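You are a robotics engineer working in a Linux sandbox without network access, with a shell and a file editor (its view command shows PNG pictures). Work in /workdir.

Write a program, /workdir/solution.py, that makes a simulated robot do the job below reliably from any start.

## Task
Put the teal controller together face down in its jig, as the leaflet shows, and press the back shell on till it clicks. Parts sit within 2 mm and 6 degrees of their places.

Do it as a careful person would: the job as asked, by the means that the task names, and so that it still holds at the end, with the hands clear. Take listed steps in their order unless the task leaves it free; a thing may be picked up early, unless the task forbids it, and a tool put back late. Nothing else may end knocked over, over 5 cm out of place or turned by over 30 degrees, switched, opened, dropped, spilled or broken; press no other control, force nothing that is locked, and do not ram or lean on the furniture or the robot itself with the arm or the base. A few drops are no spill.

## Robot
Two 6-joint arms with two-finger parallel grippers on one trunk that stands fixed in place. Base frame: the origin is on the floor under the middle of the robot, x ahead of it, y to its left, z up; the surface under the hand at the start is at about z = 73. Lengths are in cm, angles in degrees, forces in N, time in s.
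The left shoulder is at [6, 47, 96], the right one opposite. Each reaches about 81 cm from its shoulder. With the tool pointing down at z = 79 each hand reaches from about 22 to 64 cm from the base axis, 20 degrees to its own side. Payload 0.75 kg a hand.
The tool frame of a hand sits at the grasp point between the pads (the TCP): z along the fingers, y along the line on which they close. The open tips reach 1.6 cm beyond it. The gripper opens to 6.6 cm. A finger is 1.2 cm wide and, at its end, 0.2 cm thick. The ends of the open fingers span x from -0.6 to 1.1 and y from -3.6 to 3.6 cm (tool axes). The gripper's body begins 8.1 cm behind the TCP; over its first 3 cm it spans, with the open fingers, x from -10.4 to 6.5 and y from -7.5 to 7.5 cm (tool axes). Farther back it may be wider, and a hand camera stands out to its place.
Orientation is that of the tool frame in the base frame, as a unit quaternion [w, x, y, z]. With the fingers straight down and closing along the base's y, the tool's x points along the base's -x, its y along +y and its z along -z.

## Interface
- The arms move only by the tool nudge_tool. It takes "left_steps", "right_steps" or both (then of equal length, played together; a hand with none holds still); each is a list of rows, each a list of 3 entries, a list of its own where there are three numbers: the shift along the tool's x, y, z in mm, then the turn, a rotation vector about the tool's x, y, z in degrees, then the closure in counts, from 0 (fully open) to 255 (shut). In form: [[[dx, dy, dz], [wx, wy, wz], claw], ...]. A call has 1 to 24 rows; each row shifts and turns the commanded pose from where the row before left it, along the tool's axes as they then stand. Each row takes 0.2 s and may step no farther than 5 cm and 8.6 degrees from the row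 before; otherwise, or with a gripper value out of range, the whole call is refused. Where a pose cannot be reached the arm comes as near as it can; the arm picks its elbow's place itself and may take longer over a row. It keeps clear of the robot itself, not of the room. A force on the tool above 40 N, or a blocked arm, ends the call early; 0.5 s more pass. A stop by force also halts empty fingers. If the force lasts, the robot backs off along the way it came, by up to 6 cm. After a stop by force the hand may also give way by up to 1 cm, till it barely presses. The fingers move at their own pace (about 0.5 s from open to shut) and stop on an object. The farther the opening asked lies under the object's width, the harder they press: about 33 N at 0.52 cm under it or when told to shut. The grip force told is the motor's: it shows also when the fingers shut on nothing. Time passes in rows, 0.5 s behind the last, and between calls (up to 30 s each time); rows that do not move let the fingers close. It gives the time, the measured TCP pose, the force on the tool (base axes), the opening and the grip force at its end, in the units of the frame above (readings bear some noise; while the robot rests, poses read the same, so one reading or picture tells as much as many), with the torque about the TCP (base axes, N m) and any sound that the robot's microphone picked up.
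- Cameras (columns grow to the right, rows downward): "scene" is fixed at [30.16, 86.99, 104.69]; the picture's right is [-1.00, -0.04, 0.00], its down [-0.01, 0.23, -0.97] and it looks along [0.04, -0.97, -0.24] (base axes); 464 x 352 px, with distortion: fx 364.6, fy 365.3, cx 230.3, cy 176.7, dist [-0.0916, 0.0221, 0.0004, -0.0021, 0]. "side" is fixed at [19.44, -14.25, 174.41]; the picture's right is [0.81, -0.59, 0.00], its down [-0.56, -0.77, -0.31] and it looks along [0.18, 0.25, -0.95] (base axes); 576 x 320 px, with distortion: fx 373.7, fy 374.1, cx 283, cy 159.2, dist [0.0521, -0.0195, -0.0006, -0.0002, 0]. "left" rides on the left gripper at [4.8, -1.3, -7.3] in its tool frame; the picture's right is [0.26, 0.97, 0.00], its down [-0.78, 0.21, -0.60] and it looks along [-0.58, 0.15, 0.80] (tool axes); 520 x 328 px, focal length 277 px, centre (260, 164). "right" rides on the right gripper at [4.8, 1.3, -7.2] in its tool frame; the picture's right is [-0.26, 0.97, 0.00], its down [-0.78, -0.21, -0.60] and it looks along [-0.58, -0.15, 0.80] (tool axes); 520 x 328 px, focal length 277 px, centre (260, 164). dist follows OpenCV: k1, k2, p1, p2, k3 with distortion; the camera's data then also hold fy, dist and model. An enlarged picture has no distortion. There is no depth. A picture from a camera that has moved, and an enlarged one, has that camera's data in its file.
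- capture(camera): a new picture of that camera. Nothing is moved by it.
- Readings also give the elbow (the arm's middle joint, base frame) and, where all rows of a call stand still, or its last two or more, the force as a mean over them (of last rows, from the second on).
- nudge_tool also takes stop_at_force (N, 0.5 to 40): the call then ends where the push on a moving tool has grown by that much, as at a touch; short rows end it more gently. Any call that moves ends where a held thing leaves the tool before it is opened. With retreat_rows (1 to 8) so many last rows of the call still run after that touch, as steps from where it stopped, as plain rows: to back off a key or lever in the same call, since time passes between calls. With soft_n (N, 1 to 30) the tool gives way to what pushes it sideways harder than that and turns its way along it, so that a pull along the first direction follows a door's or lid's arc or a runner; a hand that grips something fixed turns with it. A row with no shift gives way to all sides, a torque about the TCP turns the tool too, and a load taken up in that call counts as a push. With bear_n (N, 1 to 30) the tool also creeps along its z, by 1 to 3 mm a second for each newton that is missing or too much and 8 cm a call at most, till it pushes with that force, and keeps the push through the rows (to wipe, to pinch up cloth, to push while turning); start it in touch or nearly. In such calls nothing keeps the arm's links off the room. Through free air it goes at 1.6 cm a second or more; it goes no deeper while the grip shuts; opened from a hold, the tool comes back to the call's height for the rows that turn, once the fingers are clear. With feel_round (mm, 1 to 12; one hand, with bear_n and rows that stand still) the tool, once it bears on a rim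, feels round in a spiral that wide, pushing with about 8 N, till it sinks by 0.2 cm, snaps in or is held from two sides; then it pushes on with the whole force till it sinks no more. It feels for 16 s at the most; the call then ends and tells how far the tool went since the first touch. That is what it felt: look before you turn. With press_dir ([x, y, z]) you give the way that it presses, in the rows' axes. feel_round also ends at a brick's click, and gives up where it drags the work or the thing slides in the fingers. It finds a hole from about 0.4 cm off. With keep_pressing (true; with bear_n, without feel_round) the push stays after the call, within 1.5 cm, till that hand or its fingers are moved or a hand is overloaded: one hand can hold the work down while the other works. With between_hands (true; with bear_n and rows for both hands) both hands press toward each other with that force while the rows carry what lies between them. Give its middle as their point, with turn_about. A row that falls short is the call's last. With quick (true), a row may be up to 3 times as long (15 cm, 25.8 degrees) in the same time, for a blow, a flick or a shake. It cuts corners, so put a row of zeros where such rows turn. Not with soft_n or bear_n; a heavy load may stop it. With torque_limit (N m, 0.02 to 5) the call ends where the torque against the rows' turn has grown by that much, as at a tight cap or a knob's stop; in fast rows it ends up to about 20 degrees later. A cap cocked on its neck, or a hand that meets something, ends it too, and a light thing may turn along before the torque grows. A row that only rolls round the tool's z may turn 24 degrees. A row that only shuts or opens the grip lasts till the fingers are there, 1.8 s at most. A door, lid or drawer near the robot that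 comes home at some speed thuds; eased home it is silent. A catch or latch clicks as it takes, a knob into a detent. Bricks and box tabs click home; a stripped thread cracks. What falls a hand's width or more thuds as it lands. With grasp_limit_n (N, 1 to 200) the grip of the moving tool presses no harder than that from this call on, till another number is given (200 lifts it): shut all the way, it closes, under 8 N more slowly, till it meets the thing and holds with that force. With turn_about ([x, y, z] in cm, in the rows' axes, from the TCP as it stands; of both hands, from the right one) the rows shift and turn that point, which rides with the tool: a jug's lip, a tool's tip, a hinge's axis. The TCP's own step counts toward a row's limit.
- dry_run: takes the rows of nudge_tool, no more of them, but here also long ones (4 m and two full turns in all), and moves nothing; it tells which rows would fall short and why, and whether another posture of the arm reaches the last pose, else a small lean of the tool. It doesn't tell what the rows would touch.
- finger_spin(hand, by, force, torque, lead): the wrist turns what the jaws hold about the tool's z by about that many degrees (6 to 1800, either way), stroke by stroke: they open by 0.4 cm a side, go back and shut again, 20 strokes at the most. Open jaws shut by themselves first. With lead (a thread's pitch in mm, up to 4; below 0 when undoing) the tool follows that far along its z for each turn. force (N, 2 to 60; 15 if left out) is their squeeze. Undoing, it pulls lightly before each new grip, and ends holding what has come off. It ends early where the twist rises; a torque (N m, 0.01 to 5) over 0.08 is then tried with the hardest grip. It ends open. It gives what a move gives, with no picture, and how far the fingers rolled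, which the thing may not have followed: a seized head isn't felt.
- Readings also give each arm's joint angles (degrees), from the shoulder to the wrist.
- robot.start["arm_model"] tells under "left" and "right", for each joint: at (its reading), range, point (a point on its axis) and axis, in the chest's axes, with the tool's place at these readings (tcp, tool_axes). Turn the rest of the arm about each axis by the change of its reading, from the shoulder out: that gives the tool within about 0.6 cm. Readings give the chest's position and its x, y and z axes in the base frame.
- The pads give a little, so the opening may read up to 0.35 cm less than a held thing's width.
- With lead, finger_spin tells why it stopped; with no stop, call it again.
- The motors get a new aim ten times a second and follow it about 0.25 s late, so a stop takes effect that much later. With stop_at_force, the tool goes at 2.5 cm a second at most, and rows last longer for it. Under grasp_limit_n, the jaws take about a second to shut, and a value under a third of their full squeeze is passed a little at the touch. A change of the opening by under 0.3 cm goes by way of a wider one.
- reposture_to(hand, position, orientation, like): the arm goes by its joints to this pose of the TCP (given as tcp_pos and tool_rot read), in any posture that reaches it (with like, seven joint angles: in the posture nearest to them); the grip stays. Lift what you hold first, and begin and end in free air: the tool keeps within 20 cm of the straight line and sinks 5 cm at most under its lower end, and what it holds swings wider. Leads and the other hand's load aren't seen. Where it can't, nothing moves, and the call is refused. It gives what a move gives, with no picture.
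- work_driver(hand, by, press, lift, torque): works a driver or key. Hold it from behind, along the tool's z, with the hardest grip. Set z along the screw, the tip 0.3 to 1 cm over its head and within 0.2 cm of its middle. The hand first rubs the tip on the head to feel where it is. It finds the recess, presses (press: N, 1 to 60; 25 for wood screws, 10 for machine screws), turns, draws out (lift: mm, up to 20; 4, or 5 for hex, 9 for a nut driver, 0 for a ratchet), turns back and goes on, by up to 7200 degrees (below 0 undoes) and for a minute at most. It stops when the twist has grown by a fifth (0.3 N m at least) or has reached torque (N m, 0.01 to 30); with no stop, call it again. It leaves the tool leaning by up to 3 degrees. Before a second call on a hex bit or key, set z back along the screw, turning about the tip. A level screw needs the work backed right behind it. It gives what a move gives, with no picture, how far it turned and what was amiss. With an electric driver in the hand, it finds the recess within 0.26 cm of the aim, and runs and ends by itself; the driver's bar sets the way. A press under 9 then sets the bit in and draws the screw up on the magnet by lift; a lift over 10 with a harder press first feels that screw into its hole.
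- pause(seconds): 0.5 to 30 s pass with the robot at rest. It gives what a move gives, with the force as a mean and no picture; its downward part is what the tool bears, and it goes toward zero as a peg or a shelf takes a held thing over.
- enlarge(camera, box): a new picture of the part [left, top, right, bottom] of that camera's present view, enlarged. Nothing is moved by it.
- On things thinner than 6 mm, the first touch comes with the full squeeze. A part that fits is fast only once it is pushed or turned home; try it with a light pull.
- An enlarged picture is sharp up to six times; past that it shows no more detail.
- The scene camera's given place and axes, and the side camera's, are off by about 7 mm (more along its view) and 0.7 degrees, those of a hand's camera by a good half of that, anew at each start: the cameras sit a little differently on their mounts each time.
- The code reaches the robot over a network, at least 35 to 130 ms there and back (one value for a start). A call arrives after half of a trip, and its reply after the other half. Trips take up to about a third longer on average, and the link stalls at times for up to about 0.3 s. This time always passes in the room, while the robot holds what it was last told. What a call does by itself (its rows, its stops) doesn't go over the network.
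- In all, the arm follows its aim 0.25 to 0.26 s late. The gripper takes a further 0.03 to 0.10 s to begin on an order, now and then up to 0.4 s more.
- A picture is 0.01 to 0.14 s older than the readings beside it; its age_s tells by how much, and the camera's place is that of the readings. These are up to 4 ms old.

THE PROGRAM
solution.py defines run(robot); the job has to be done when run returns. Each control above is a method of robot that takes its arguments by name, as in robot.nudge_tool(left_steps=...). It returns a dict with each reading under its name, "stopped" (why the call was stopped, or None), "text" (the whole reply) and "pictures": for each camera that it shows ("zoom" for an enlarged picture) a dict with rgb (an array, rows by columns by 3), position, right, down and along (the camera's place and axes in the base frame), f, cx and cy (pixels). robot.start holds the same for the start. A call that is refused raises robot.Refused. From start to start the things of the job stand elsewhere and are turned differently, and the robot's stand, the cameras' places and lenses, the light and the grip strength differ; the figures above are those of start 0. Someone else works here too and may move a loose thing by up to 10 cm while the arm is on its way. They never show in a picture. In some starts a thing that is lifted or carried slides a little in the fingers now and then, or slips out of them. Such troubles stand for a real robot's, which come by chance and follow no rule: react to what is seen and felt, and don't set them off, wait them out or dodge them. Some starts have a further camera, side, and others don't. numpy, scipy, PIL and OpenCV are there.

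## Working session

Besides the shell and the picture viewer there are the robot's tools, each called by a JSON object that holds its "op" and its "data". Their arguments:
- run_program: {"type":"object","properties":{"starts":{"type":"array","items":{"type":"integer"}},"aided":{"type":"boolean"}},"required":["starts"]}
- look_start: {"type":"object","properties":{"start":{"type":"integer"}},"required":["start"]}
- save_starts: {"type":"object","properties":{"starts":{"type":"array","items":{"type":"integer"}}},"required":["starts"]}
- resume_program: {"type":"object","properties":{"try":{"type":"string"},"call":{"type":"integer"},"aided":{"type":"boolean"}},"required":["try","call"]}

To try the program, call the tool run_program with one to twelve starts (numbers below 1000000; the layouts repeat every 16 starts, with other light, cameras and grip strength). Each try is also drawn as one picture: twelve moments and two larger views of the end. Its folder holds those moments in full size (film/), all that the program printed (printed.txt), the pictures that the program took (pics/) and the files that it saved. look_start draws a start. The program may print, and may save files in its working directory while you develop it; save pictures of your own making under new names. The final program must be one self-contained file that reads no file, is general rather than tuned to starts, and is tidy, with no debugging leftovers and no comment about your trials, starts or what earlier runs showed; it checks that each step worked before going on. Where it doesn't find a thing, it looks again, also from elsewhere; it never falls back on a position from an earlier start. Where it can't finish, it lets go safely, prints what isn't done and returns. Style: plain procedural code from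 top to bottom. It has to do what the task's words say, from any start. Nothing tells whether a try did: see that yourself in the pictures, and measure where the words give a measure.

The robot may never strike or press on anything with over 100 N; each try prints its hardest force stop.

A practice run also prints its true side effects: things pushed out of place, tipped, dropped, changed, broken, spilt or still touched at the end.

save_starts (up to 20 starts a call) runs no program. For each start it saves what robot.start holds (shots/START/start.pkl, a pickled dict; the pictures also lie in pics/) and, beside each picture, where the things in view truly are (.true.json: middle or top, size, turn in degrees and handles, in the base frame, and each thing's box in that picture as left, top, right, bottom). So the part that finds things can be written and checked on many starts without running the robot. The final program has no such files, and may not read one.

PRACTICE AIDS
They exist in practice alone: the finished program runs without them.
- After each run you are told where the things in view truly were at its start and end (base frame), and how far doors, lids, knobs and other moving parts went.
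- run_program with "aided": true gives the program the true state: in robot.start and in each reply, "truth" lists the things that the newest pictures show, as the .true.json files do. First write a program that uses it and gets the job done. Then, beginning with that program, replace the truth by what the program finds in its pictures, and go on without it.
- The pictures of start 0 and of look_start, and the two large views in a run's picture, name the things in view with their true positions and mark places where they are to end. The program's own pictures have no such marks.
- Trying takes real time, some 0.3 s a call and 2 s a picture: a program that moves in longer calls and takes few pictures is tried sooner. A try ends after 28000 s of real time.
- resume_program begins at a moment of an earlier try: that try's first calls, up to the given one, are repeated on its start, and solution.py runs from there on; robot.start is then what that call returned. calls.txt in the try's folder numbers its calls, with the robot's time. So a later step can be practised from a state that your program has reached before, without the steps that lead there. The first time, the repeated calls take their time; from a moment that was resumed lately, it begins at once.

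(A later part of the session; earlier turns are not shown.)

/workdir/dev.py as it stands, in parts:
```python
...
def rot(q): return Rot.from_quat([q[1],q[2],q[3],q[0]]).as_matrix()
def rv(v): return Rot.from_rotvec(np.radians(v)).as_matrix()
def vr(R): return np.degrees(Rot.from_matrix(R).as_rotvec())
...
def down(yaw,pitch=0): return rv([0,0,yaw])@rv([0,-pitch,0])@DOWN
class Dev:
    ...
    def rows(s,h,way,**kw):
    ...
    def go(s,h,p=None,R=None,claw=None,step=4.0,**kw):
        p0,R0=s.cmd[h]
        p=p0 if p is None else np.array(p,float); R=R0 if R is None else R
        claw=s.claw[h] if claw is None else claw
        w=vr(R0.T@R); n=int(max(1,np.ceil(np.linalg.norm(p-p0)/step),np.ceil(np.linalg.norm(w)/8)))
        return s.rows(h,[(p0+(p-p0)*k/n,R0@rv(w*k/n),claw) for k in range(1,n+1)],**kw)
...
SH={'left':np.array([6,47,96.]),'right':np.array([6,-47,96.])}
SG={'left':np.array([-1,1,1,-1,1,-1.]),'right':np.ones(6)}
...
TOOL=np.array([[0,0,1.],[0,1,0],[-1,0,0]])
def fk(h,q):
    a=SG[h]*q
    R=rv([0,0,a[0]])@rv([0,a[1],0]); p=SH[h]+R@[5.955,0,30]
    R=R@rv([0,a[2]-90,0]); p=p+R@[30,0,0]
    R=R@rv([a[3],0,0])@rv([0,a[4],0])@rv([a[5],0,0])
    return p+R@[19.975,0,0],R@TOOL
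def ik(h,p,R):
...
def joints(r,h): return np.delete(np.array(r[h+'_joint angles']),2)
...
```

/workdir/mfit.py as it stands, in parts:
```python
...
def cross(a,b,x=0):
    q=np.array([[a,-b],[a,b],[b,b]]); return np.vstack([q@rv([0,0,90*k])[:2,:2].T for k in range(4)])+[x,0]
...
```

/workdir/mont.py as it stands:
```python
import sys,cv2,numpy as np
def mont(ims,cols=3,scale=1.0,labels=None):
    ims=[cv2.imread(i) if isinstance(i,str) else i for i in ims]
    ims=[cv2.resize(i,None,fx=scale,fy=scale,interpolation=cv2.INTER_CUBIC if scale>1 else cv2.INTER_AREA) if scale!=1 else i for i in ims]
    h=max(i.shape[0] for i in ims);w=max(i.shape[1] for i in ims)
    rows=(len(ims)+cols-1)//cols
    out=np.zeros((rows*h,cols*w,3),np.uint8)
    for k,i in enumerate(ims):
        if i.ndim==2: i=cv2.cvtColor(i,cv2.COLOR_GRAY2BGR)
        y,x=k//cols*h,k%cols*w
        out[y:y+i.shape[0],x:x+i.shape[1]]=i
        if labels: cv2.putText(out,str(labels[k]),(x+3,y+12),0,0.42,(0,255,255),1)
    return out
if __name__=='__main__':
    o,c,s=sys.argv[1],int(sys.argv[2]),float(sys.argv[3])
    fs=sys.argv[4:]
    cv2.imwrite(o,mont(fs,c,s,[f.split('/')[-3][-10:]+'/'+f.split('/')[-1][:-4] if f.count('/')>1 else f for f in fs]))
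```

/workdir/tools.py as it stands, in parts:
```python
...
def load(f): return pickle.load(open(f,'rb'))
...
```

View /workdir/v/a.png

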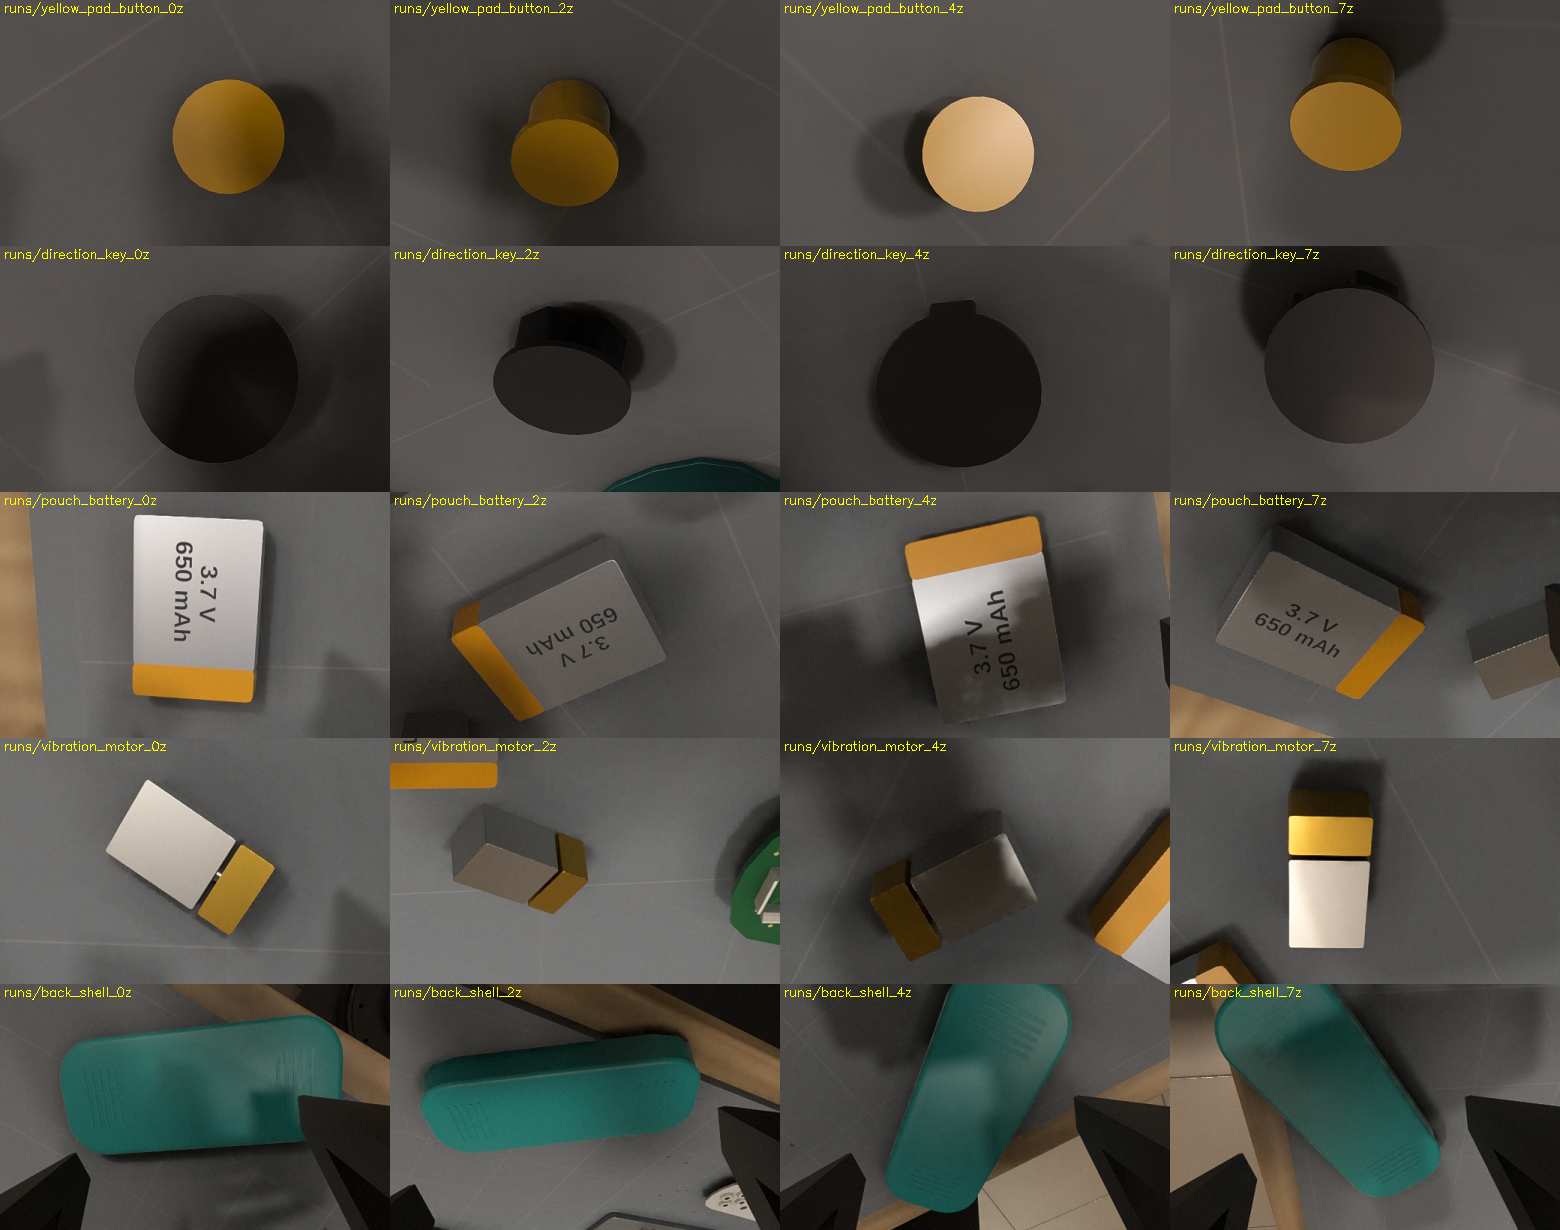

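View /workdir/v/b.png

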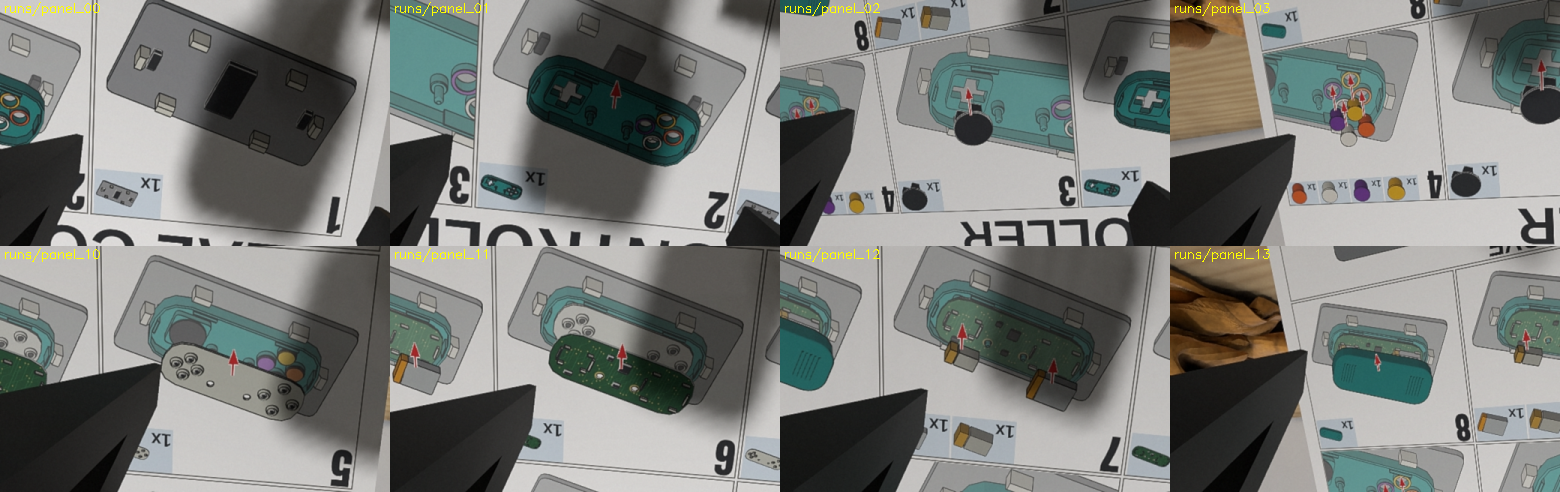

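```bash
cd /workdir && cat > /tmp/l.py <<'E'
import pickle,numpy as np
np.set_printoptions(precision=2,suppress=True,linewidth=200)
for s in (4,21):
    L=pickle.load(open(f'/workdir/runs/008_start{s}/log.pkl','rb')); q0=L[0]['cmd']
    print(q0)
    for j in range(6):
        l=[d for d in L if d['tag']==f'j{j}']
        print(j,'cmd',np.array([d['cmd'][j]-q0[j] for d in l]),'q',np.array([d['q'][j]-q0[j] for d in l]))
    for d in L[-7:]: print(d['tag'],d['t'],d['cmd']-d['q'],d['p']-d['cp'],d['F'])
E
python3 /tmp/l.py; sed -n 1,12p runs/008_start4/calls.txt; python3 -c "
import pickle
s=pickle.load(open('/workdir/shots/0/start.pkl','rb'))
print(s.keys()); print(s['text'][:1500]); print(s['arm_model'])"
```

```text
[ 39.81  46.14  66.87  18.63  55.34 120.71]
0 cmd [ 1.5 -1.5  1.5  1.2  0.9  0.6  0.3  0.  -0.3  0. ] q [ 1.56 -1.74  1.73  1.37  0.93  0.71  0.53  0.08 -0.11 -0.15]
1 cmd [ 1.5 -1.5  1.5  1.2  0.9  0.6  0.3  0.  -0.3  0. ] q [1.07 0.14 1.05 1.11 1.13 1.13 1.06 1.02 1.06 1.  ]
2 cmd [ 1.5 -1.5  1.5  1.2  0.9  0.6  0.3  0.  -0.3  0. ] q [ 1.27 -1.31  1.12  1.21  0.85  0.67  0.18 -0.22 -0.57 -0.48]
3 cmd [ 3.  -3.   3.   2.4  1.8  1.2  0.6  0.  -0.6  0. ] q [ 2.38 -2.93  2.46  1.91  1.52  1.08  0.27 -0.07 -0.59 -0.42]
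4 cmd [ 3.  -3.   3.   2.4  1.8  1.2  0.6 -0.  -0.6 -0. ] q [ 2.55 -2.17  2.55  2.49  2.35  1.63  0.85  0.46  0.18  0.1 ]
5 cmd [ 3.  -3.   3.   2.4  1.8  1.2  0.6  0.  -0.6  0. ] q [ 2.75 -2.49  2.88  2.88  2.38  1.58  0.66  0.12 -0.16  0.14]
dither 115.0 [-0.01 -0.91  0.33  0.32 -0.38 -0.23] [-0.12 -0.17 -0.79] [-3.7, -3.4, -1.4]
wait 118.6 [ 0.   -0.98  0.66  0.35 -0.65 -0.22] [-0.06 -0.13 -0.69] [-2.7, -1.7, -1.3]
wait 129.2 [ 0.01 -0.87  0.7   0.44 -0.54 -0.26] [ 0.03 -0.11 -0.56] [-0.4, -0.6, -0.9]
up 129.9 [ 0.05 -1.67  0.8   0.36 -0.11 -0.1 ] [ 0.09 -0.11 -1.27] [8.8, 6.9, -2.0]
wait 133.5 [-0.   -1.53  0.68  0.38 -0.22 -0.1 ] [ 0.   -0.12 -1.21] [7.1, 6.0, -3.4]
wait 137.1 [-0.03 -1.46  0.67  0.4  -0.27 -0.14] [-0.02 -0.11 -1.15] [5.6, 4.8, -2.6]
wait 140.6 [-0.07 -1.38  0.65  0.55 -0.3  -0.27] [-0.03 -0.11 -1.09] [5.3, 3.3, -2.5]
[ 39.81  46.14  66.87  18.63  55.34 120.71]
0 cmd [ 1.5 -1.5  1.5  1.2  0.9  0.6  0.3  0.  -0.3  0. ] q [ 1.6  -1.53  1.82  1.41  1.14  0.76  0.58  0.31 -0.08 -0.04]
1 cmd [ 1.5 -1.5  1.5  1.2  0.9  0.6  0.3  0.  -0.3  0. ] q [1.09 0.1  1.22 1.28 1.32 1.37 1.33 1.28 1.32 1.22]
2 cmd [ 1.5 -1.5  1.5  1.2  0.9  0.6  0.3  0.  -0.3  0. ] q [ 1.39 -1.96  0.28  0.17  0.23  0.14  0.07 -0.25 -0.62 -0.53]
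3 cmd [ 3.  -3.   3.   2.4  1.8  1.2  0.6  0.  -0.6  0. ] q [ 2.4  -2.94  2.85  2.71  1.71  1.47  0.54 -0.13 -0.65 -0.47]
4 cmd [ 3.  -3.   3.   2.4  1.8  1.2  0.6 -0.  -0.6 -0. ] q [ 2.95 -2.43  2.34  2.97  2.21  1.56  0.91  0.34 -0.01  0.23]
5 cmd [ 3.  -3.   3.   2.4  1.8  1.2  0.6 -0.  -0.6 -0. ] q [ 3.19 -2.4   2.56  2.5   2.22  1.51  1.44  0.69 -0.31 -0.1 ]
dither 113.9 [-0.07 -0.8   0.48  0.45 -0.35 -0.46] [-0.05 -0.08 -0.6 ] [-4.3, -3.1, -1.2]
wait 117.5 [-0.06 -0.72  0.42  0.42 -0.27 -0.43] [-0.03 -0.07 -0.54] [-1.1, -1.2, -1.3]
wait 128.0 [-0.1  -0.68  0.58  0.43 -0.34 -0.51] [-0.   -0.   -0.42] [0.5, 0.6, -0.2]
up 128.8 [ 0.1  -1.87  1.03  0.24 -0.14 -0.24] [ 0.16 -0.08 -1.33] [7.3, 5.8, -2.8]
wait 132.3 [ 0.08 -1.76  0.96  0.23 -0.19 -0.11] [ 0.12 -0.08 -1.27] [6.3, 5.9, -2.7]
wait 135.8 [ 0.03 -1.69  1.01  0.27 -0.29 -0.21] [ 0.09 -0.04 -1.18] [5.3, 4.0, -4.2]
wait 139.4 [ 0.05 -1.6   0.99  0.28 -0.37 -0.22] [ 0.09 -0.06 -1.1 ] [5.0, 3.8, -2.3]
1 2.2 s nudge_tool
2 5.1 s nudge_tool
3 6.3 s nudge_tool
4 7.3 s nudge_tool
5 8.2 s nudge_tool
6 9.2 s nudge_tool
7 10.2 s nudge_tool
8 11.2 s nudge_tool
9 12.1 s nudge_tool
10 13.1 s nudge_tool
11 14.1 s nudge_tool
12 15.1 s nudge_tool
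dict_keys(['stopped', 'text', 'time_s', 'left_tcp_pos', 'left_tool_rot', 'left_ft_force', 'left_wrist_torque', 'left_opening', 'left_finger_force', 'left_joint angles', 'left_elbow', 'right_tcp_pos', 'right_tool_rot', 'right_ft_force', 'right_wrist_torque', 'right_opening', 'right_finger_force', 'right_joint angles', 'right_elbow', 'chest position', 'chest axes', 'pictures', 'arm_model'])
time_s: 0.0
left_tcp_pos: [37.93, 17.4, 100.05]
left_tool_rot: [-0.005, 0.002, 1.0, 0.005]
left_ft_force: [-0.1, -0.3, 0.3]
left_wrist_torque: [0.0, 0.03, -0.01]
left_opening: 6.61
left_finger_force: 0.0
left_joint angles: [42.8, 16.1, 0.0, 80.0, 0.0, 84.8, 42.6]
left_elbow: [16.31, 37.52, 123.21]
right_tcp_pos: [33.87, -9.77, 103.43]
right_tool_rot: [-0.005, -0.003, 1.0, -0.007]
right_ft_force: [0.2, -0.2, -0.2]
right_wrist_torque: [0.02, 0.0, -0.01]
right_opening: 6.61
right_finger_force: 0.2
right_joint angles: [53.2, 22.4, 0.0, 63.9, 0.0, 94.7, 52.8]
right_elbow: [16.09, -33.41, 121.49]
chest position: [0.01, -0.0, 95.99]
chest axes: [[1.0, 0.0, 0.0], [0.0, 1.0, 0.0], [0.0, 0.0, 1.0]]
{'left': {'at': [42.85, 16.05, 0.01, 80.01, 0.01, 84.85, 42.64], 'range': [[-175.0, 175.0], [-104.0, 70.0], [0.0, 0.0], [2.0, 178.0], [-175.0, 175.0], [-105.0, 126.0], [-175.0, 175.0]], 'point': [[6.0, 47.0, -4.8], [6.0, 47.0, 0.0], [6.0, 47.0, 0.0], [16.28, 37.47, 27.18], [30.86, 23.94, 25.07], [38.15, 17.18, 24.02], [38.03, 17.29, 13.54]], 'axis': [[0.0, 0.0, -1.0], [0.6801, 0.7332, 0.0], [0.0, 0.0, 0.0], [0.6801, 0.7332, 0.0], [-0.7291, 0.6763, 0.1056], [0.6801, 0.7332, -0.0001], [0.0117, -0.0107, 0.9999]], 'slides': [False, False, False, False, False, False, False], 'tcp': [37.92, 17.39, 4.04], 'tool_axes': [[-0.9999, 0.0028, 0.0109], [0.0029, 0.9999, 0.0107], [-0.0109, 0.0107, -0.9999]]}, 'right':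 {'at': [53.19, 22.38, 0.0, 63.9, 0.01, 94.7, 52.85], 'range': [[-175.0, 175.0], [-104.0, 70.0], [0.0, 0.0], [2.0, 178.0], [-175.0, 175.0], [-105.0, 126.0], [-175.0, 175.0]], 'point': [[6.0, -47.0, -4.81], [6.0, -47.0, 0.0], [6.0, -47.0, 0.0], [16.14, -33.45, 25.47], [28.1, -17.47, 26.77], [34.08, -9.48, 27.42], [33.97, -9.62, 16.95]], 'axis': [[0.0, 0.0, 1.0], [-0.8006, 0.5992, 0.0], [0.0, 0.0, 0.0], [-0.8006, 0.5992, 0.0], [0.5979, 0.7989, 0.0649], [-0.8006, 0.5992, 0.0002], [-0.0104, -0.0137, -0.9999]], 'slides': [False, False, False, False, False, False, False], 'tcp': [33.88, -9.75, 7.45], 'tool_axes': [[-0.9999, -0.0051, 0.0097], [-0.0052, 0.9999, -0.0136], [-0.0096, -0.0137, -0.9999]]}}
```

```bash
cd /workdir && cat > solution.py <<'E'
import sys; sys.path.insert(0,'/workdir')
from dev import *
def run(robot):
    D=Dev(robot); log=[]; print('t0',time.time()); t0=time.time()
    def rec(h,tag):
        log.append(dict(tag=tag,h=h,cmd=ik(h,*D.cmd[h]),cp=D.cmd[h][0].copy(),r={k:v for k,v in D.r.items() if k not in('pictures','text')}))
    h='right'; D.go('left',[28,40,102],down(0))
    rng=np.random.default_rng(0)
    P=np.array([47,-6,82.]); R=down(-90,-20); D.go(h,[45,-8,90],R); D.go(h,P,R); rec(h,'start'); q0=ik(h,P,R); print(q0)
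    def jgo(qs,**kw): return D.rows(h,[(*fk(h,q),110) for q in qs],**kw)
    u=np.array([.1,-.2,.15,.15,.15,.15]); a=0
    for s,n in((1,18),(-1,24),(1,20)):
        for k in range(n): a+=s; jgo([q0+u*a]); rec(h,'stair')
    q=q0+u*a
    for n in(1,2,4,8):
        for s in(-1,1,-1,1):
            jgo([q+s*u*20*(k+1)/n for k in range(n)]); q=q+s*u*20; rec(h,f'ramp{n}')
    c=q-u*5; jgo([c]); rec(h,'mid')
    for amp in(4,6,8,10,12):
        for s in(1,1,-1,-1):
            jgo([c+s*u*amp,c]); rec(h,f'pulse{s*amp}')
    pickle.dump(log,open('log.pkl','wb')); print(time.time()-t0)
E
```

```text
(no output)
```

{"op": "run_program", "data": {"starts": [4,21,37,53], "aided": true}}

```text
start 4: the program ran to its end; ended at 97 s after 102 calls; force stops 0; side effects: none; picture: runs/009_start4/film.png
truly, at the start (base frame, cm): controller jig middle [47.0, -6.0, 74.5], turned -90.0 degrees; front shell middle [44.0, 8.9, 74.5], turned 4.0 degrees; orange pad button middle [38.2, 25.4, 74.2], turned -31.0 degrees; white pad button middle [31.8, 26.8, 74.2], turned -180.0 degrees; purple pad button middle [28.7, -3.7, 74.2], turned -15.0 degrees; yellow pad button middle [34.7, 18.2, 74.2], turned -51.0 degrees; direction key middle [32.6, 10.1, 74.2], turned -94.0 degrees; rubber key sheet middle [35.5, -4.0, 74.7], turned -94.0 degrees; main board middle [52.5, -25.5, 74.8], turned -97.0 degrees; pouch battery middle [46.8, -38.3, 74.0], turned -2.0 degrees; vibration motor middle [51.3, -36.6, 74.1], turned 57.0 degrees; back shell middle [30.6, -26.0, 74.5], turned 124.0 degrees; project mat middle [43.0, -6.0, 73.7], turned -90.0 degrees; controller leaflet middle [69.6, -0.2, 86.3], turned -90.0 degrees
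truly, at the end (base frame, cm): controller jig middle [44.8, -11.5, 74.5], turned -91.0 degrees; front shell middle [44.0, 8.9, 74.5], turned 4.0 degrees; orange pad button middle [38.2, 25.4, 74.2], turned -31.0 degrees; white pad button middle [31.8, 26.8, 74.2], turned -180.0 degrees; purple pad button middle [28.7, -3.7, 74.2], turned -15.0 degrees; yellow pad button middle [34.7, 18.2, 74.2], turned -51.0 degrees; direction key middle [32.6, 10.1, 74.2], turned -94.0 degrees; rubber key sheet middle [35.5, -4.0, 74.7], turned -94.0 degrees; main board middle [52.5, -25.5, 74.8], turned -97.0 degrees; pouch battery middle [46.8, -38.3, 74.0], turned -2.0 degrees; vibration motor middle [51.3, -36.6, 74.1], turned 57.0 degrees; back shell middle [30.6, -26.0, 74.5], turned 124.0 degrees; project mat middle [43.0, -6.0, 73.7], turned -90.0 degrees; controller leaflet middle [69.6, -0.2, 86.3], turned -90.0 degrees
t0 1798025825.7977026
[ 39.80679247  46.13783279  66.86605821  18.62945357  55.3351344
 120.71418523]
95.092618227005

start 21: the program ran to its end; ended at 96 s after 102 calls; force stops 0; side effects: none; picture: runs/009_start21/film.png
truly, at the start (base frame, cm): controller jig middle [47.0, -6.0, 74.5], turned -90.0 degrees; front shell middle [53.9, 21.8, 74.5], turned 165.0 degrees; orange pad button middle [32.7, 19.4, 74.2], turned 132.0 degrees; white pad button middle [27.2, 4.1, 74.2], turned 15.0 degrees; purple pad button middle [36.7, 28.3, 74.2], turned -26.0 degrees; yellow pad button middle [41.8, 19.1, 74.2], turned 15.0 degrees; direction key middle [55.5, -7.8, 74.2], turned -166.0 degrees; rubber key sheet middle [35.5, -4.0, 74.7], turned -94.0 degrees; main board middle [52.5, -25.5, 74.8], turned -97.0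 degrees; pouch battery middle [30.9, 9.1, 74.0], turned -125.0 degrees; vibration motor middle [44.7, -20.4, 74.1], turned -146.0 degrees; back shell middle [32.9, -33.5, 74.5], turned -108.0 degrees; project mat middle [43.0, -6.0, 73.7], turned -90.0 degrees; controller leaflet middle [70.1, -10.0, 86.3], turned -91.0 degrees
truly, at the end (base frame, cm): controller jig middle [47.0, -6.0, 74.5], turned -90.0 degrees; front shell middle [53.9, 21.8, 74.5], turned 165.0 degrees; orange pad button middle [32.7, 19.4, 74.2], turned 132.0 degrees; white pad button middle [27.2, 4.1, 74.2], turned 15.0 degrees; purple pad button middle [36.7, 28.3, 74.2], turned -26.0 degrees; yellow pad button middle [41.8, 19.1, 74.2], turned 15.0 degrees; direction key middle [55.5, -7.8, 74.2], turned -166.0 degrees; rubber key sheet middle [35.5, -4.0, 74.7], turned -94.0 degrees; main board middle [52.5, -25.5, 74.8], turned -97.0 degrees; pouch battery middle [30.9, 9.1, 74.0], turned -125.0 degrees; vibration motor middle [44.7, -20.4, 74.1], turned -146.0 degrees; back shell middle [32.9, -33.5, 74.5], turned -108.0 degrees; project mat middle [43.0, -6.0, 73.7], turned -90.0 degrees; controller leaflet middle [70.1, -10.0, 86.3], turned -91.0 degrees
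t0 1798025824.4759176
[ 39.80679247  46.13783279  66.86605821  18.62945357  55.3351344
 120.71418523]
93.69975233078003

start 37: the program ran to its end; ended at 102 s after 102 calls; force stops 0; side effects: none; picture: runs/009_start37/film.png
truly, at the start (base frame, cm): controller jig middle [47.0, -6.0, 74.5], turned -90.0 degrees; front shell middle [53.9, 21.8, 74.5], turned 165.0 degrees; orange pad button middle [32.7, 19.4, 74.2], turned 132.0 degrees; white pad button middle [27.2, 4.1, 74.2], turned 15.0 degrees; purple pad button middle [36.7, 28.3, 74.2], turned -26.0 degrees; yellow pad button middle [41.8, 19.1, 74.2], turned 15.0 degrees; direction key middle [55.5, -7.8, 74.2], turned -166.0 degrees; rubber key sheet middle [35.5, -4.0, 74.7], turned -94.0 degrees; main board middle [52.5, -25.5, 74.8], turned -97.0 degrees; pouch battery middle [30.9, 9.1, 74.0], turned -125.0 degrees; vibration motor middle [44.7, -20.4, 74.1], turned -146.0 degrees; back shell middle [32.9, -33.5, 74.5], turned -108.0 degrees; project mat middle [43.0, -6.0, 73.7], turned -90.0 degrees; controller leaflet middle [70.1, -10.0, 86.3], turned -91.0 degrees
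truly, at the end (base frame, cm): controller jig middle [47.0, -6.0, 74.5], turned -90.0 degrees; front shell middle [53.9, 21.8, 74.5], turned 165.0 degrees; orange pad button middle [32.7, 19.4, 74.2], turned 132.0 degrees; white pad button middle [27.2, 4.1, 74.2], turned 15.0 degrees; purple pad button middle [36.7, 28.3, 74.2], turned -26.0 degrees; yellow pad button middle [41.8, 19.1, 74.2], turned 15.0 degrees; direction key middle [55.5, -7.8, 74.2], turned -166.0 degrees; rubber key sheet middle [35.5, -4.0, 74.7], turned -94.0 degrees; main board middle [52.5, -25.5, 74.8], turned -97.0 degrees; pouch battery middle [30.9, 9.1, 74.0], turned -125.0 degrees; vibration motor middle [44.7, -20.4, 74.1], turned -146.0 degrees; back shell middle [32.9, -33.5, 74.5], turned -108.0 degrees; project mat middle [43.0, -6.0, 73.7], turned -90.0 degrees; controller leaflet middle [70.1, -10.0, 86.3], turned -91.0 degrees; project mat middle [69.5, -2.0, 48.2], turned -90.0 degrees
t0 1798025826.337106
[ 39.80679247  46.13783279  66.86605821  18.62945357  55.3351344
 120.71418523]
100.26385593414307

start 53: the program ran to its end; ended at 100 s after 102 calls; force stops 0; side effects: none; picture: runs/009_start53/film.png
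truly, at the start (base frame, cm): controller jig middle [47.0, -6.0, 74.5], turned -90.0 degrees; front shell middle [53.9, 21.8, 74.5], turned 165.0 degrees; orange pad button middle [32.7, 19.4, 74.2], turned 132.0 degrees; white pad button middle [27.2, 4.1, 74.2], turned 15.0 degrees; purple pad button middle [36.7, 28.3, 74.2], turned -26.0 degrees; yellow pad button middle [41.8, 19.1, 74.2], turned 15.0 degrees; direction key middle [55.5, -7.8, 74.2], turned -166.0 degrees; rubber key sheet middle [35.5, -4.0, 74.7], turned -94.0 degrees; main board middle [52.5, -25.5, 74.8], turned -97.0 degrees; pouch battery middle [30.9, 9.1, 74.0], turned -125.0 degrees; vibration motor middle [44.7, -20.4, 74.1], turned -146.0 degrees; back shell middle [32.9, -33.5, 74.5], turned -108.0 degrees; project mat middle [43.0, -6.0, 73.7], turned -90.0 degrees; controller leaflet middle [70.1, -10.0, 86.3], turned -91.0 degrees; orange t-shirt middle [73.6, -41.7, 76.2], its own corners (two of the hem, then the upper outer ends) [[74.0, -49.6, 73.1], [73.2, -42.4, 73.1], [83.4, -36.8, 73.1], [65.9, -47.2, 73.1]], the middle of its top edge [75.8, -33.3, 73.5], 20% lying open
truly, at the end (base frame, cm): controller jig middle [47.0, -6.0, 74.5], turned -90.0 degrees; front shell middle [53.9, 21.8, 74.5], turned 165.0 degrees; orange pad button middle [32.7, 19.4, 74.2], turned 132.0 degrees; white pad button middle [27.2, 4.1, 74.2], turned 15.0 degrees; purple pad button middle [36.7, 28.3, 74.2], turned -26.0 degrees; yellow pad button middle [41.8, 19.1, 74.2], turned 15.0 degrees; direction key middle [55.5, -7.8, 74.2], turned -166.0 degrees; rubber key sheet middle [35.5, -4.0, 74.7], turned -94.0 degrees; main board middle [52.5, -25.5, 74.8], turned -97.0 degrees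; pouch battery middle [30.9, 9.1, 74.0], turned -125.0 degrees; vibration motor middle [44.7, -20.4, 74.1], turned -146.0 degrees; back shell middle [32.9, -33.5, 74.5], turned -108.0 degrees; project mat middle [43.0, -6.0, 73.7], turned -90.0 degrees; controller leaflet middle [70.1, -10.0, 86.3], turned -91.0 degrees; project mat middle [69.5, -2.0, 48.2], turned -90.0 degrees
t0 1798025826.5021937
[ 39.80679247  46.13783279  66.86605821  18.62945357  55.3351344
 120.71418523]
96.40370726585388
```

```bash
cd /workdir && cat >> dev.py <<'E'
def chain(h,q):
    a=SG[h]*q; ax=[];o=[]
    R=rv([0,0,a[0]]); ax.append(R[:,2]); o.append(SH[h])
    R=R@rv([0,a[1],0]); ax.append(R[:,1]); o.append(SH[h]); p=SH[h]+R@[5.955,0,30]
    R=R@rv([0,a[2]-90,0]); ax.append(R[:,1]); o.append(p); p=p+R@[30,0,0]
    R=R@rv([a[3],0,0]); ax.append(R[:,0]); o.append(p)
    R=R@rv([0,a[4],0]); ax.append(R[:,1]); o.append(p)
    R=R@rv([a[5],0,0]); ax.append(R[:,0]); o.append(p)
    return p+R@[19.975,0,0],R@TOOL,np.array(ax)*SG[h][:,None],np.array(o)
def qest(r,h):
    q=joints(r,h); p,R,ax,o=chain(h,q); Jv=np.cross(ax,p-o).T*np.pi/180; Je=np.cross(ax,o[2]-o).T*np.pi/180; Je[:,2:]=0
    A=np.vstack([np.eye(6)/.03,Jv/.008,Je/.008,ax.T/.04]); b=np.r_[np.zeros(6),(r[h+'_tcp_pos']-p)/.008,(r[h+'_elbow']-o[2])/.008,vr(rot(r[h+'_tool_rot'])@R.T)/.04]
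    x=np.linalg.lstsq(A,b,rcond=None)[0]; return q+x,(b-A@x)
E
cat > plot.py <<'E'
import cv2,numpy as np
COL=[(0,0,0),(0,0,255),(0,160,0),(255,0,0),(200,0,200),(0,160,200),(120,120,120)]
def plot(series,w=760,h=230,title='',ylim=None,dots=False):
    im=np.full((h,w,3),255,'u1'); series=[(np.arange(len(s)),s) if np.ndim(s)==1 else s for s in series]
    xs=np.concatenate([s[0] for s in series]); ys=np.concatenate([s[1] for s in series]); x0,x1=xs.min(),xs.max(); y0,y1=ylim or (ys.min(),ys.max())
    X=lambda x:40+(x-x0)/(x1-x0+1e-9)*(w-50); Y=lambda y:h-15-(y-y0)/(y1-y0+1e-9)*(h-30)
    st=10**np.floor(np.log10((y1-y0)/2+1e-9)); st*=2 if (y1-y0)/st>10 else 1
    for y in np.arange(np.ceil(y0/st)*st,y1,st): cv2.line(im,(40,int(Y(y))),(w,int(Y(y))),(220,220,220)); cv2.putText(im,f'{y:.2g}',(0,int(Y(y))+4),0,.35,(0,0,0))
    for k,(x,y) in enumerate(series):
        P=np.c_[X(np.array(x)),Y(np.array(y))].astype('i4')
        if not dots: cv2.polylines(im,[P],False,COL[k%7],1,cv2.LINE_AA)
        for p in P: cv2.circle(im,tuple(int(v) for v in p),1+dots,COL[k%7],-1)
    cv2.putText(im,title+f'  x {x0:.2g}..{x1:.2g}',(45,12),0,.45,(0,0,0)); return im
E
cat > /tmp/l.py <<'E'
import sys; sys.path.insert(0,'/workdir')
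from tools import *
from plot import plot
np.set_printoptions(precision=2,suppress=True,linewidth=200)
S=[]
for s in (4,21,37,53):
    L=load(f'/workdir/runs/009_start{s}/log.pkl'); q0=L[0]['cmd']
    C=np.array([d['cmd'] for d in L])-q0; Q=np.array([qest(d['r'],'right')[0] for d in L])-q0; E=np.array([qest(d['r'],'right')[1] for d in L]); print(E.mean(0),E.std(0)); S.append(Q)
cv2.imwrite('/workdir/v/a.png',mont([plot([C[:,j]]+[Q[:,j] for Q in S],title=f'q{j+1}',h=380,w=800) for j in range(6)],2))
print(np.array([d['r']['chest position'] for d in L])[::10].T)
E
python3 /tmp/l.py
```

```text
[ 0.19  0.02 -0.05  0.07 -0.31 -0.44 -0.05  0.01  0.25  0.14  0.17 -0.11 -0.82  0.19 -0.53] [1.04 1.36 1.25 1.   0.82 0.57 0.97 1.28 1.18 3.3  3.09 2.74 1.14 1.09 0.86]
[-0.02  0.25 -0.15  0.31 -0.11 -0.54 -0.02 -0.13  0.17 -0.59  0.21 -0.2  -0.82 -0.15 -0.79] [1.   1.09 1.23 1.   0.86 0.6  1.01 1.24 1.07 3.01 3.3  2.14 1.04 1.05 0.85]
[ 0.13  0.12 -0.47  0.14 -0.23 -0.58  0.06 -0.01 -0.02 -0.3   0.19  0.31 -0.79  0.25 -0.7 ] [1.1  1.4  1.2  0.96 0.9  0.65 1.09 1.12 1.23 3.41 2.96 2.92 0.95 1.04 0.91]
[ 0.07  0.05 -0.13  0.46 -0.1  -0.54  0.15 -0.14  0.14 -0.46  0.59  0.   -0.98 -0.01 -0.75] [0.92 1.27 1.46 1.09 0.94 0.64 1.04 1.19 1.19 3.31 3.13 3.09 1.01 0.99 0.88]
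[[ 0.01  0.01  0.01  0.01  0.01  0.01  0.01  0.01  0.01  0.01]
 [ 0.01  0.01  0.01  0.01  0.01  0.01  0.01  0.01  0.01  0.01]
 [96.   96.   96.   96.   96.   96.   96.   96.   96.   96.  ]]
```

View /workdir/v/a.png

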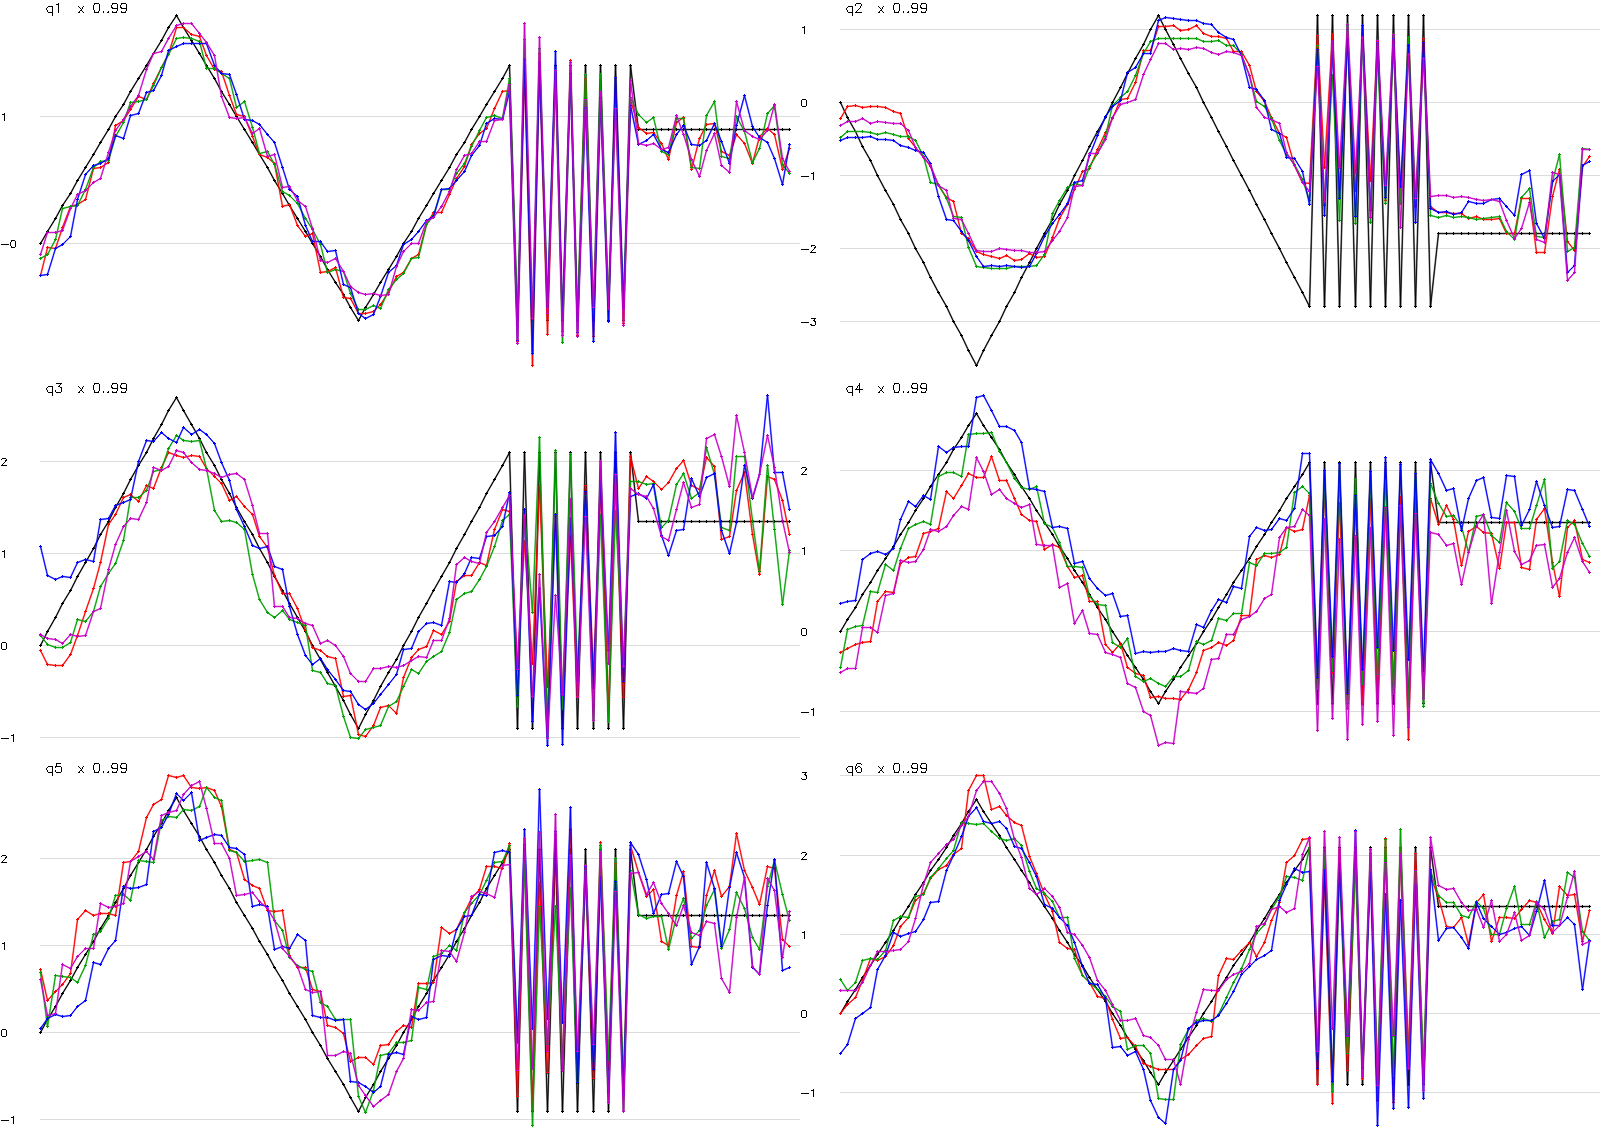

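```bash
cd /workdir && cat > /tmp/l.py <<'E'
import sys; sys.path.insert(0,'/workdir')
from tools import *
from plot import plot
np.set_printoptions(precision=2,suppress=True,linewidth=220)
ims=[]
for s in (4,21):
    L=load(f'/workdir/runs/009_start{s}/log.pkl'); q0=L[0]['cmd']
    C=np.array([d['cmd'] for d in L])-q0; Q=np.array([qest(d['r'],'right')[0] for d in L])-q0
    for j in range(6): ims.append(plot([(Q[a:b,j],(C-Q)[a:b,j]) for a,b in((0,19),(18,43),(42,63))],title=f'{s} q{j+1}: cmd-q vs q',h=260,w=530))
    if s==4:
        print(np.c_[np.diff(Q[18:44],axis=0),(C-Q)[19:44],[d['r']['time_s'] for d in L[19:44]]])
        for d,c,q in list(zip(L,C,Q))[63:]: print(d['tag'],c-q)
cv2.imwrite('/workdir/v/a.png',mont(ims,3))
E
python3 /tmp/l.py
```

```text
[[ 0.   -0.03 -0.02  0.01  0.02  0.01 -0.01 -1.32  0.51  0.64 -0.41 -0.46 21.  ]
 [-0.06 -0.04  0.02  0.25 -0.14 -0.43 -0.05 -1.08  0.34  0.24 -0.42 -0.18 21.8 ]
 [-0.02 -0.02 -0.01 -0.29 -0.02  0.03 -0.13 -0.86  0.19  0.38 -0.55 -0.36 22.5 ]
 [-0.14  0.03 -0.14  0.    0.01 -0.11 -0.08 -0.7   0.18  0.23 -0.71 -0.4  23.3 ]
 [-0.11 -0.06 -0.08 -0.23 -0.03 -0.09 -0.07 -0.44  0.11  0.3  -0.84 -0.46 24.1 ]
 [-0.01  0.01 -0.08 -0.2  -0.19 -0.03 -0.16 -0.25  0.04  0.35 -0.8  -0.58 24.8 ]
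 [-0.19  0.08 -0.19 -0.08 -0.5  -0.39 -0.06 -0.12  0.08  0.28 -0.45 -0.33 25.6 ]
 [-0.15 -0.05  0.05 -0.   -0.03 -0.22 -0.02  0.12 -0.12  0.13 -0.57 -0.27 26.4 ]
 [-0.02  0.01 -0.11 -0.36 -0.31 -0.26 -0.1   0.31 -0.16  0.34 -0.41 -0.15 27.2 ]
 [-0.15  0.26 -0.09  0.07 -0.07 -0.21 -0.05  0.25 -0.22  0.13 -0.49 -0.09 28.  ]
 [-0.15  0.27 -0.24 -0.03 -0.03 -0.4  -0.    0.19 -0.14  0.01 -0.61  0.16 28.8 ]
 [-0.02  0.18 -0.13 -0.25 -0.25 -0.07 -0.08  0.2  -0.16  0.1  -0.51  0.08 29.6 ]
 [-0.05  0.22 -0.3  -0.14 -0.02 -0.02 -0.13  0.19 -0.01  0.09 -0.64 -0.05 30.3 ]
 [-0.34  0.24 -0.19  0.03  0.01 -0.32  0.1   0.15  0.03 -0.09 -0.8   0.12 31.1 ]
 [ 0.01  0.04 -0.01 -0.32 -0.52 -0.1  -0.01  0.31 -0.11  0.08 -0.43  0.07 31.9 ]
 [-0.16  0.26 -0.16  0.01 -0.13 -0.17  0.06  0.25 -0.1  -0.07 -0.45  0.08 32.6 ]
 [-0.08  0.24 -0.24 -0.54  0.   -0.03  0.04  0.21 -0.01  0.31 -0.6  -0.04 33.4 ]
 [ 0.02  0.19 -0.18 -0.1  -0.26 -0.27 -0.08  0.21  0.02  0.26 -0.5   0.08 34.2 ]
 [-0.3   0.25 -0.04  0.11 -0.03 -0.24  0.12  0.16 -0.09 -0.   -0.62  0.16 35.  ]
 [ 0.    0.02 -0.06 -0.3  -0.39  0.01  0.02  0.35 -0.18  0.15 -0.38  0.01 35.7 ]
 [ 0.03  0.21 -0.03 -0.08 -0.02 -0.11 -0.11  0.33 -0.3   0.08 -0.51 -0.04 36.5 ]
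 [-0.23  0.45 -0.41 -0.02 -0.08 -0.22  0.02  0.08 -0.04 -0.05 -0.59  0.03 37.3 ]
 [-0.01 -0.01  0.01 -0.27 -0.32 -0.04 -0.07  0.29 -0.2   0.07 -0.42 -0.08 38.1 ]
 [-0.12  0.33 -0.42  0.01  0.05 -0.03 -0.05  0.16  0.07 -0.09 -0.62 -0.19 38.8 ]
 [ 0.    0.01 -0.02 -0.03 -0.01  0.    0.05 -0.05  0.24  0.09 -0.46 -0.05 39.6 ]]
ramp1 [ 0.17  0.29 -0.66 -0.35 -0.17 -0.01]
ramp1 [ 0.   -1.91  0.97  0.37 -0.06  0.41]
ramp1 [ 0.35  0.27 -0.7  -0.39 -0.01  0.23]
ramp1 [-0.1  -1.61  0.37  0.52  0.39  0.02]
ramp2 [ 0.11  0.29 -0.45 -0.05 -0.44 -0.17]
ramp2 [ 0.06 -1.6   0.7   0.55 -0.17  0.09]
ramp2 [ 0.09  0.26 -0.34  0.01 -0.46 -0.08]
ramp2 [-0.04 -1.73  0.92  0.47 -0.24  0.08]
ramp4 [ 0.12  0.36 -0.34 -0.08 -0.51  0.2 ]
ramp4 [ 0.1  -1.46  0.36  0.56  0.3  -0.11]
ramp4 [ 0.13  0.37 -0.57 -0.29 -0.37  0.22]
ramp4 [ 0.25 -1.41  0.42  0.45 -0.09 -0.  ]
ramp8 [-0.12  0.31 -0.21  0.44 -0.47 -0.43]
ramp8 [ 0.23 -1.38  0.36  0.45  0.16  0.08]
ramp8 [ 0.03  0.32 -0.33 -0.11 -0.28 -0.07]
ramp8 [ 0.26 -1.38  0.05  0.45 -0.05  0.37]
mid [-0.01 -0.3  -0.36  0.02 -0.49 -0.11]
pulse4 [ 0.03 -0.29 -0.49 -0.21 -0.21  0.25]
pulse4 [ 0.02 -0.28 -0.43 -0.03 -0.3   0.26]
pulse-4 [ 0.11 -0.27 -0.34  0.54  0.3   0.13]
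pulse-4 [ 0.24 -0.21 -0.42  0.11  0.34  0.48]
pulse6 [-0.05 -0.24 -0.57  0.05 -0.23 -0.05]
pulse6 [-0.09 -0.2  -0.66  0.12 -0.5  -0.15]
pulse-6 [ 0.32 -0.2  -0.39  0.14  0.36  0.44]
pulse-6 [ 0.07 -0.21 -0.35  0.57  0.37  0.14]
pulse8 [-0.04 -0.   -0.69 -0.01 -0.23  0.14]
pulse8 [-0.05 -0.   -0.59  0.   -0.51  0.15]
pulse-8 [ 0.17 -0.49  0.2   0.56 -0.21  0.04]
pulse-8 [ 0.21 -0.48  0.16  0.59 -0.33 -0.08]
pulse10 [ 0.04  0.25 -0.34 -0.04 -0.94 -0.05]
pulse10 [ 0.11  0.26 -0.53 -0.18 -0.51  0.17]
pulse-10 [ 0.27 -0.52  0.14  0.5  -0.32  0.34]
pulse-10 [ 0.05 -0.88  0.58  0.92 -0.13 -0.25]
pulse12 [-0.01  0.1  -0.49  0.07 -0.56 -0.14]
pulse12 [ 0.04  0.23 -0.45 -0.03 -0.53 -0.15]
pulse-12 [ 0.31 -0.92 -0.22  0.46  0.28  0.44]
pulse-12 [ 0.15 -1.06  0.15  0.49  0.36  0.05]
```

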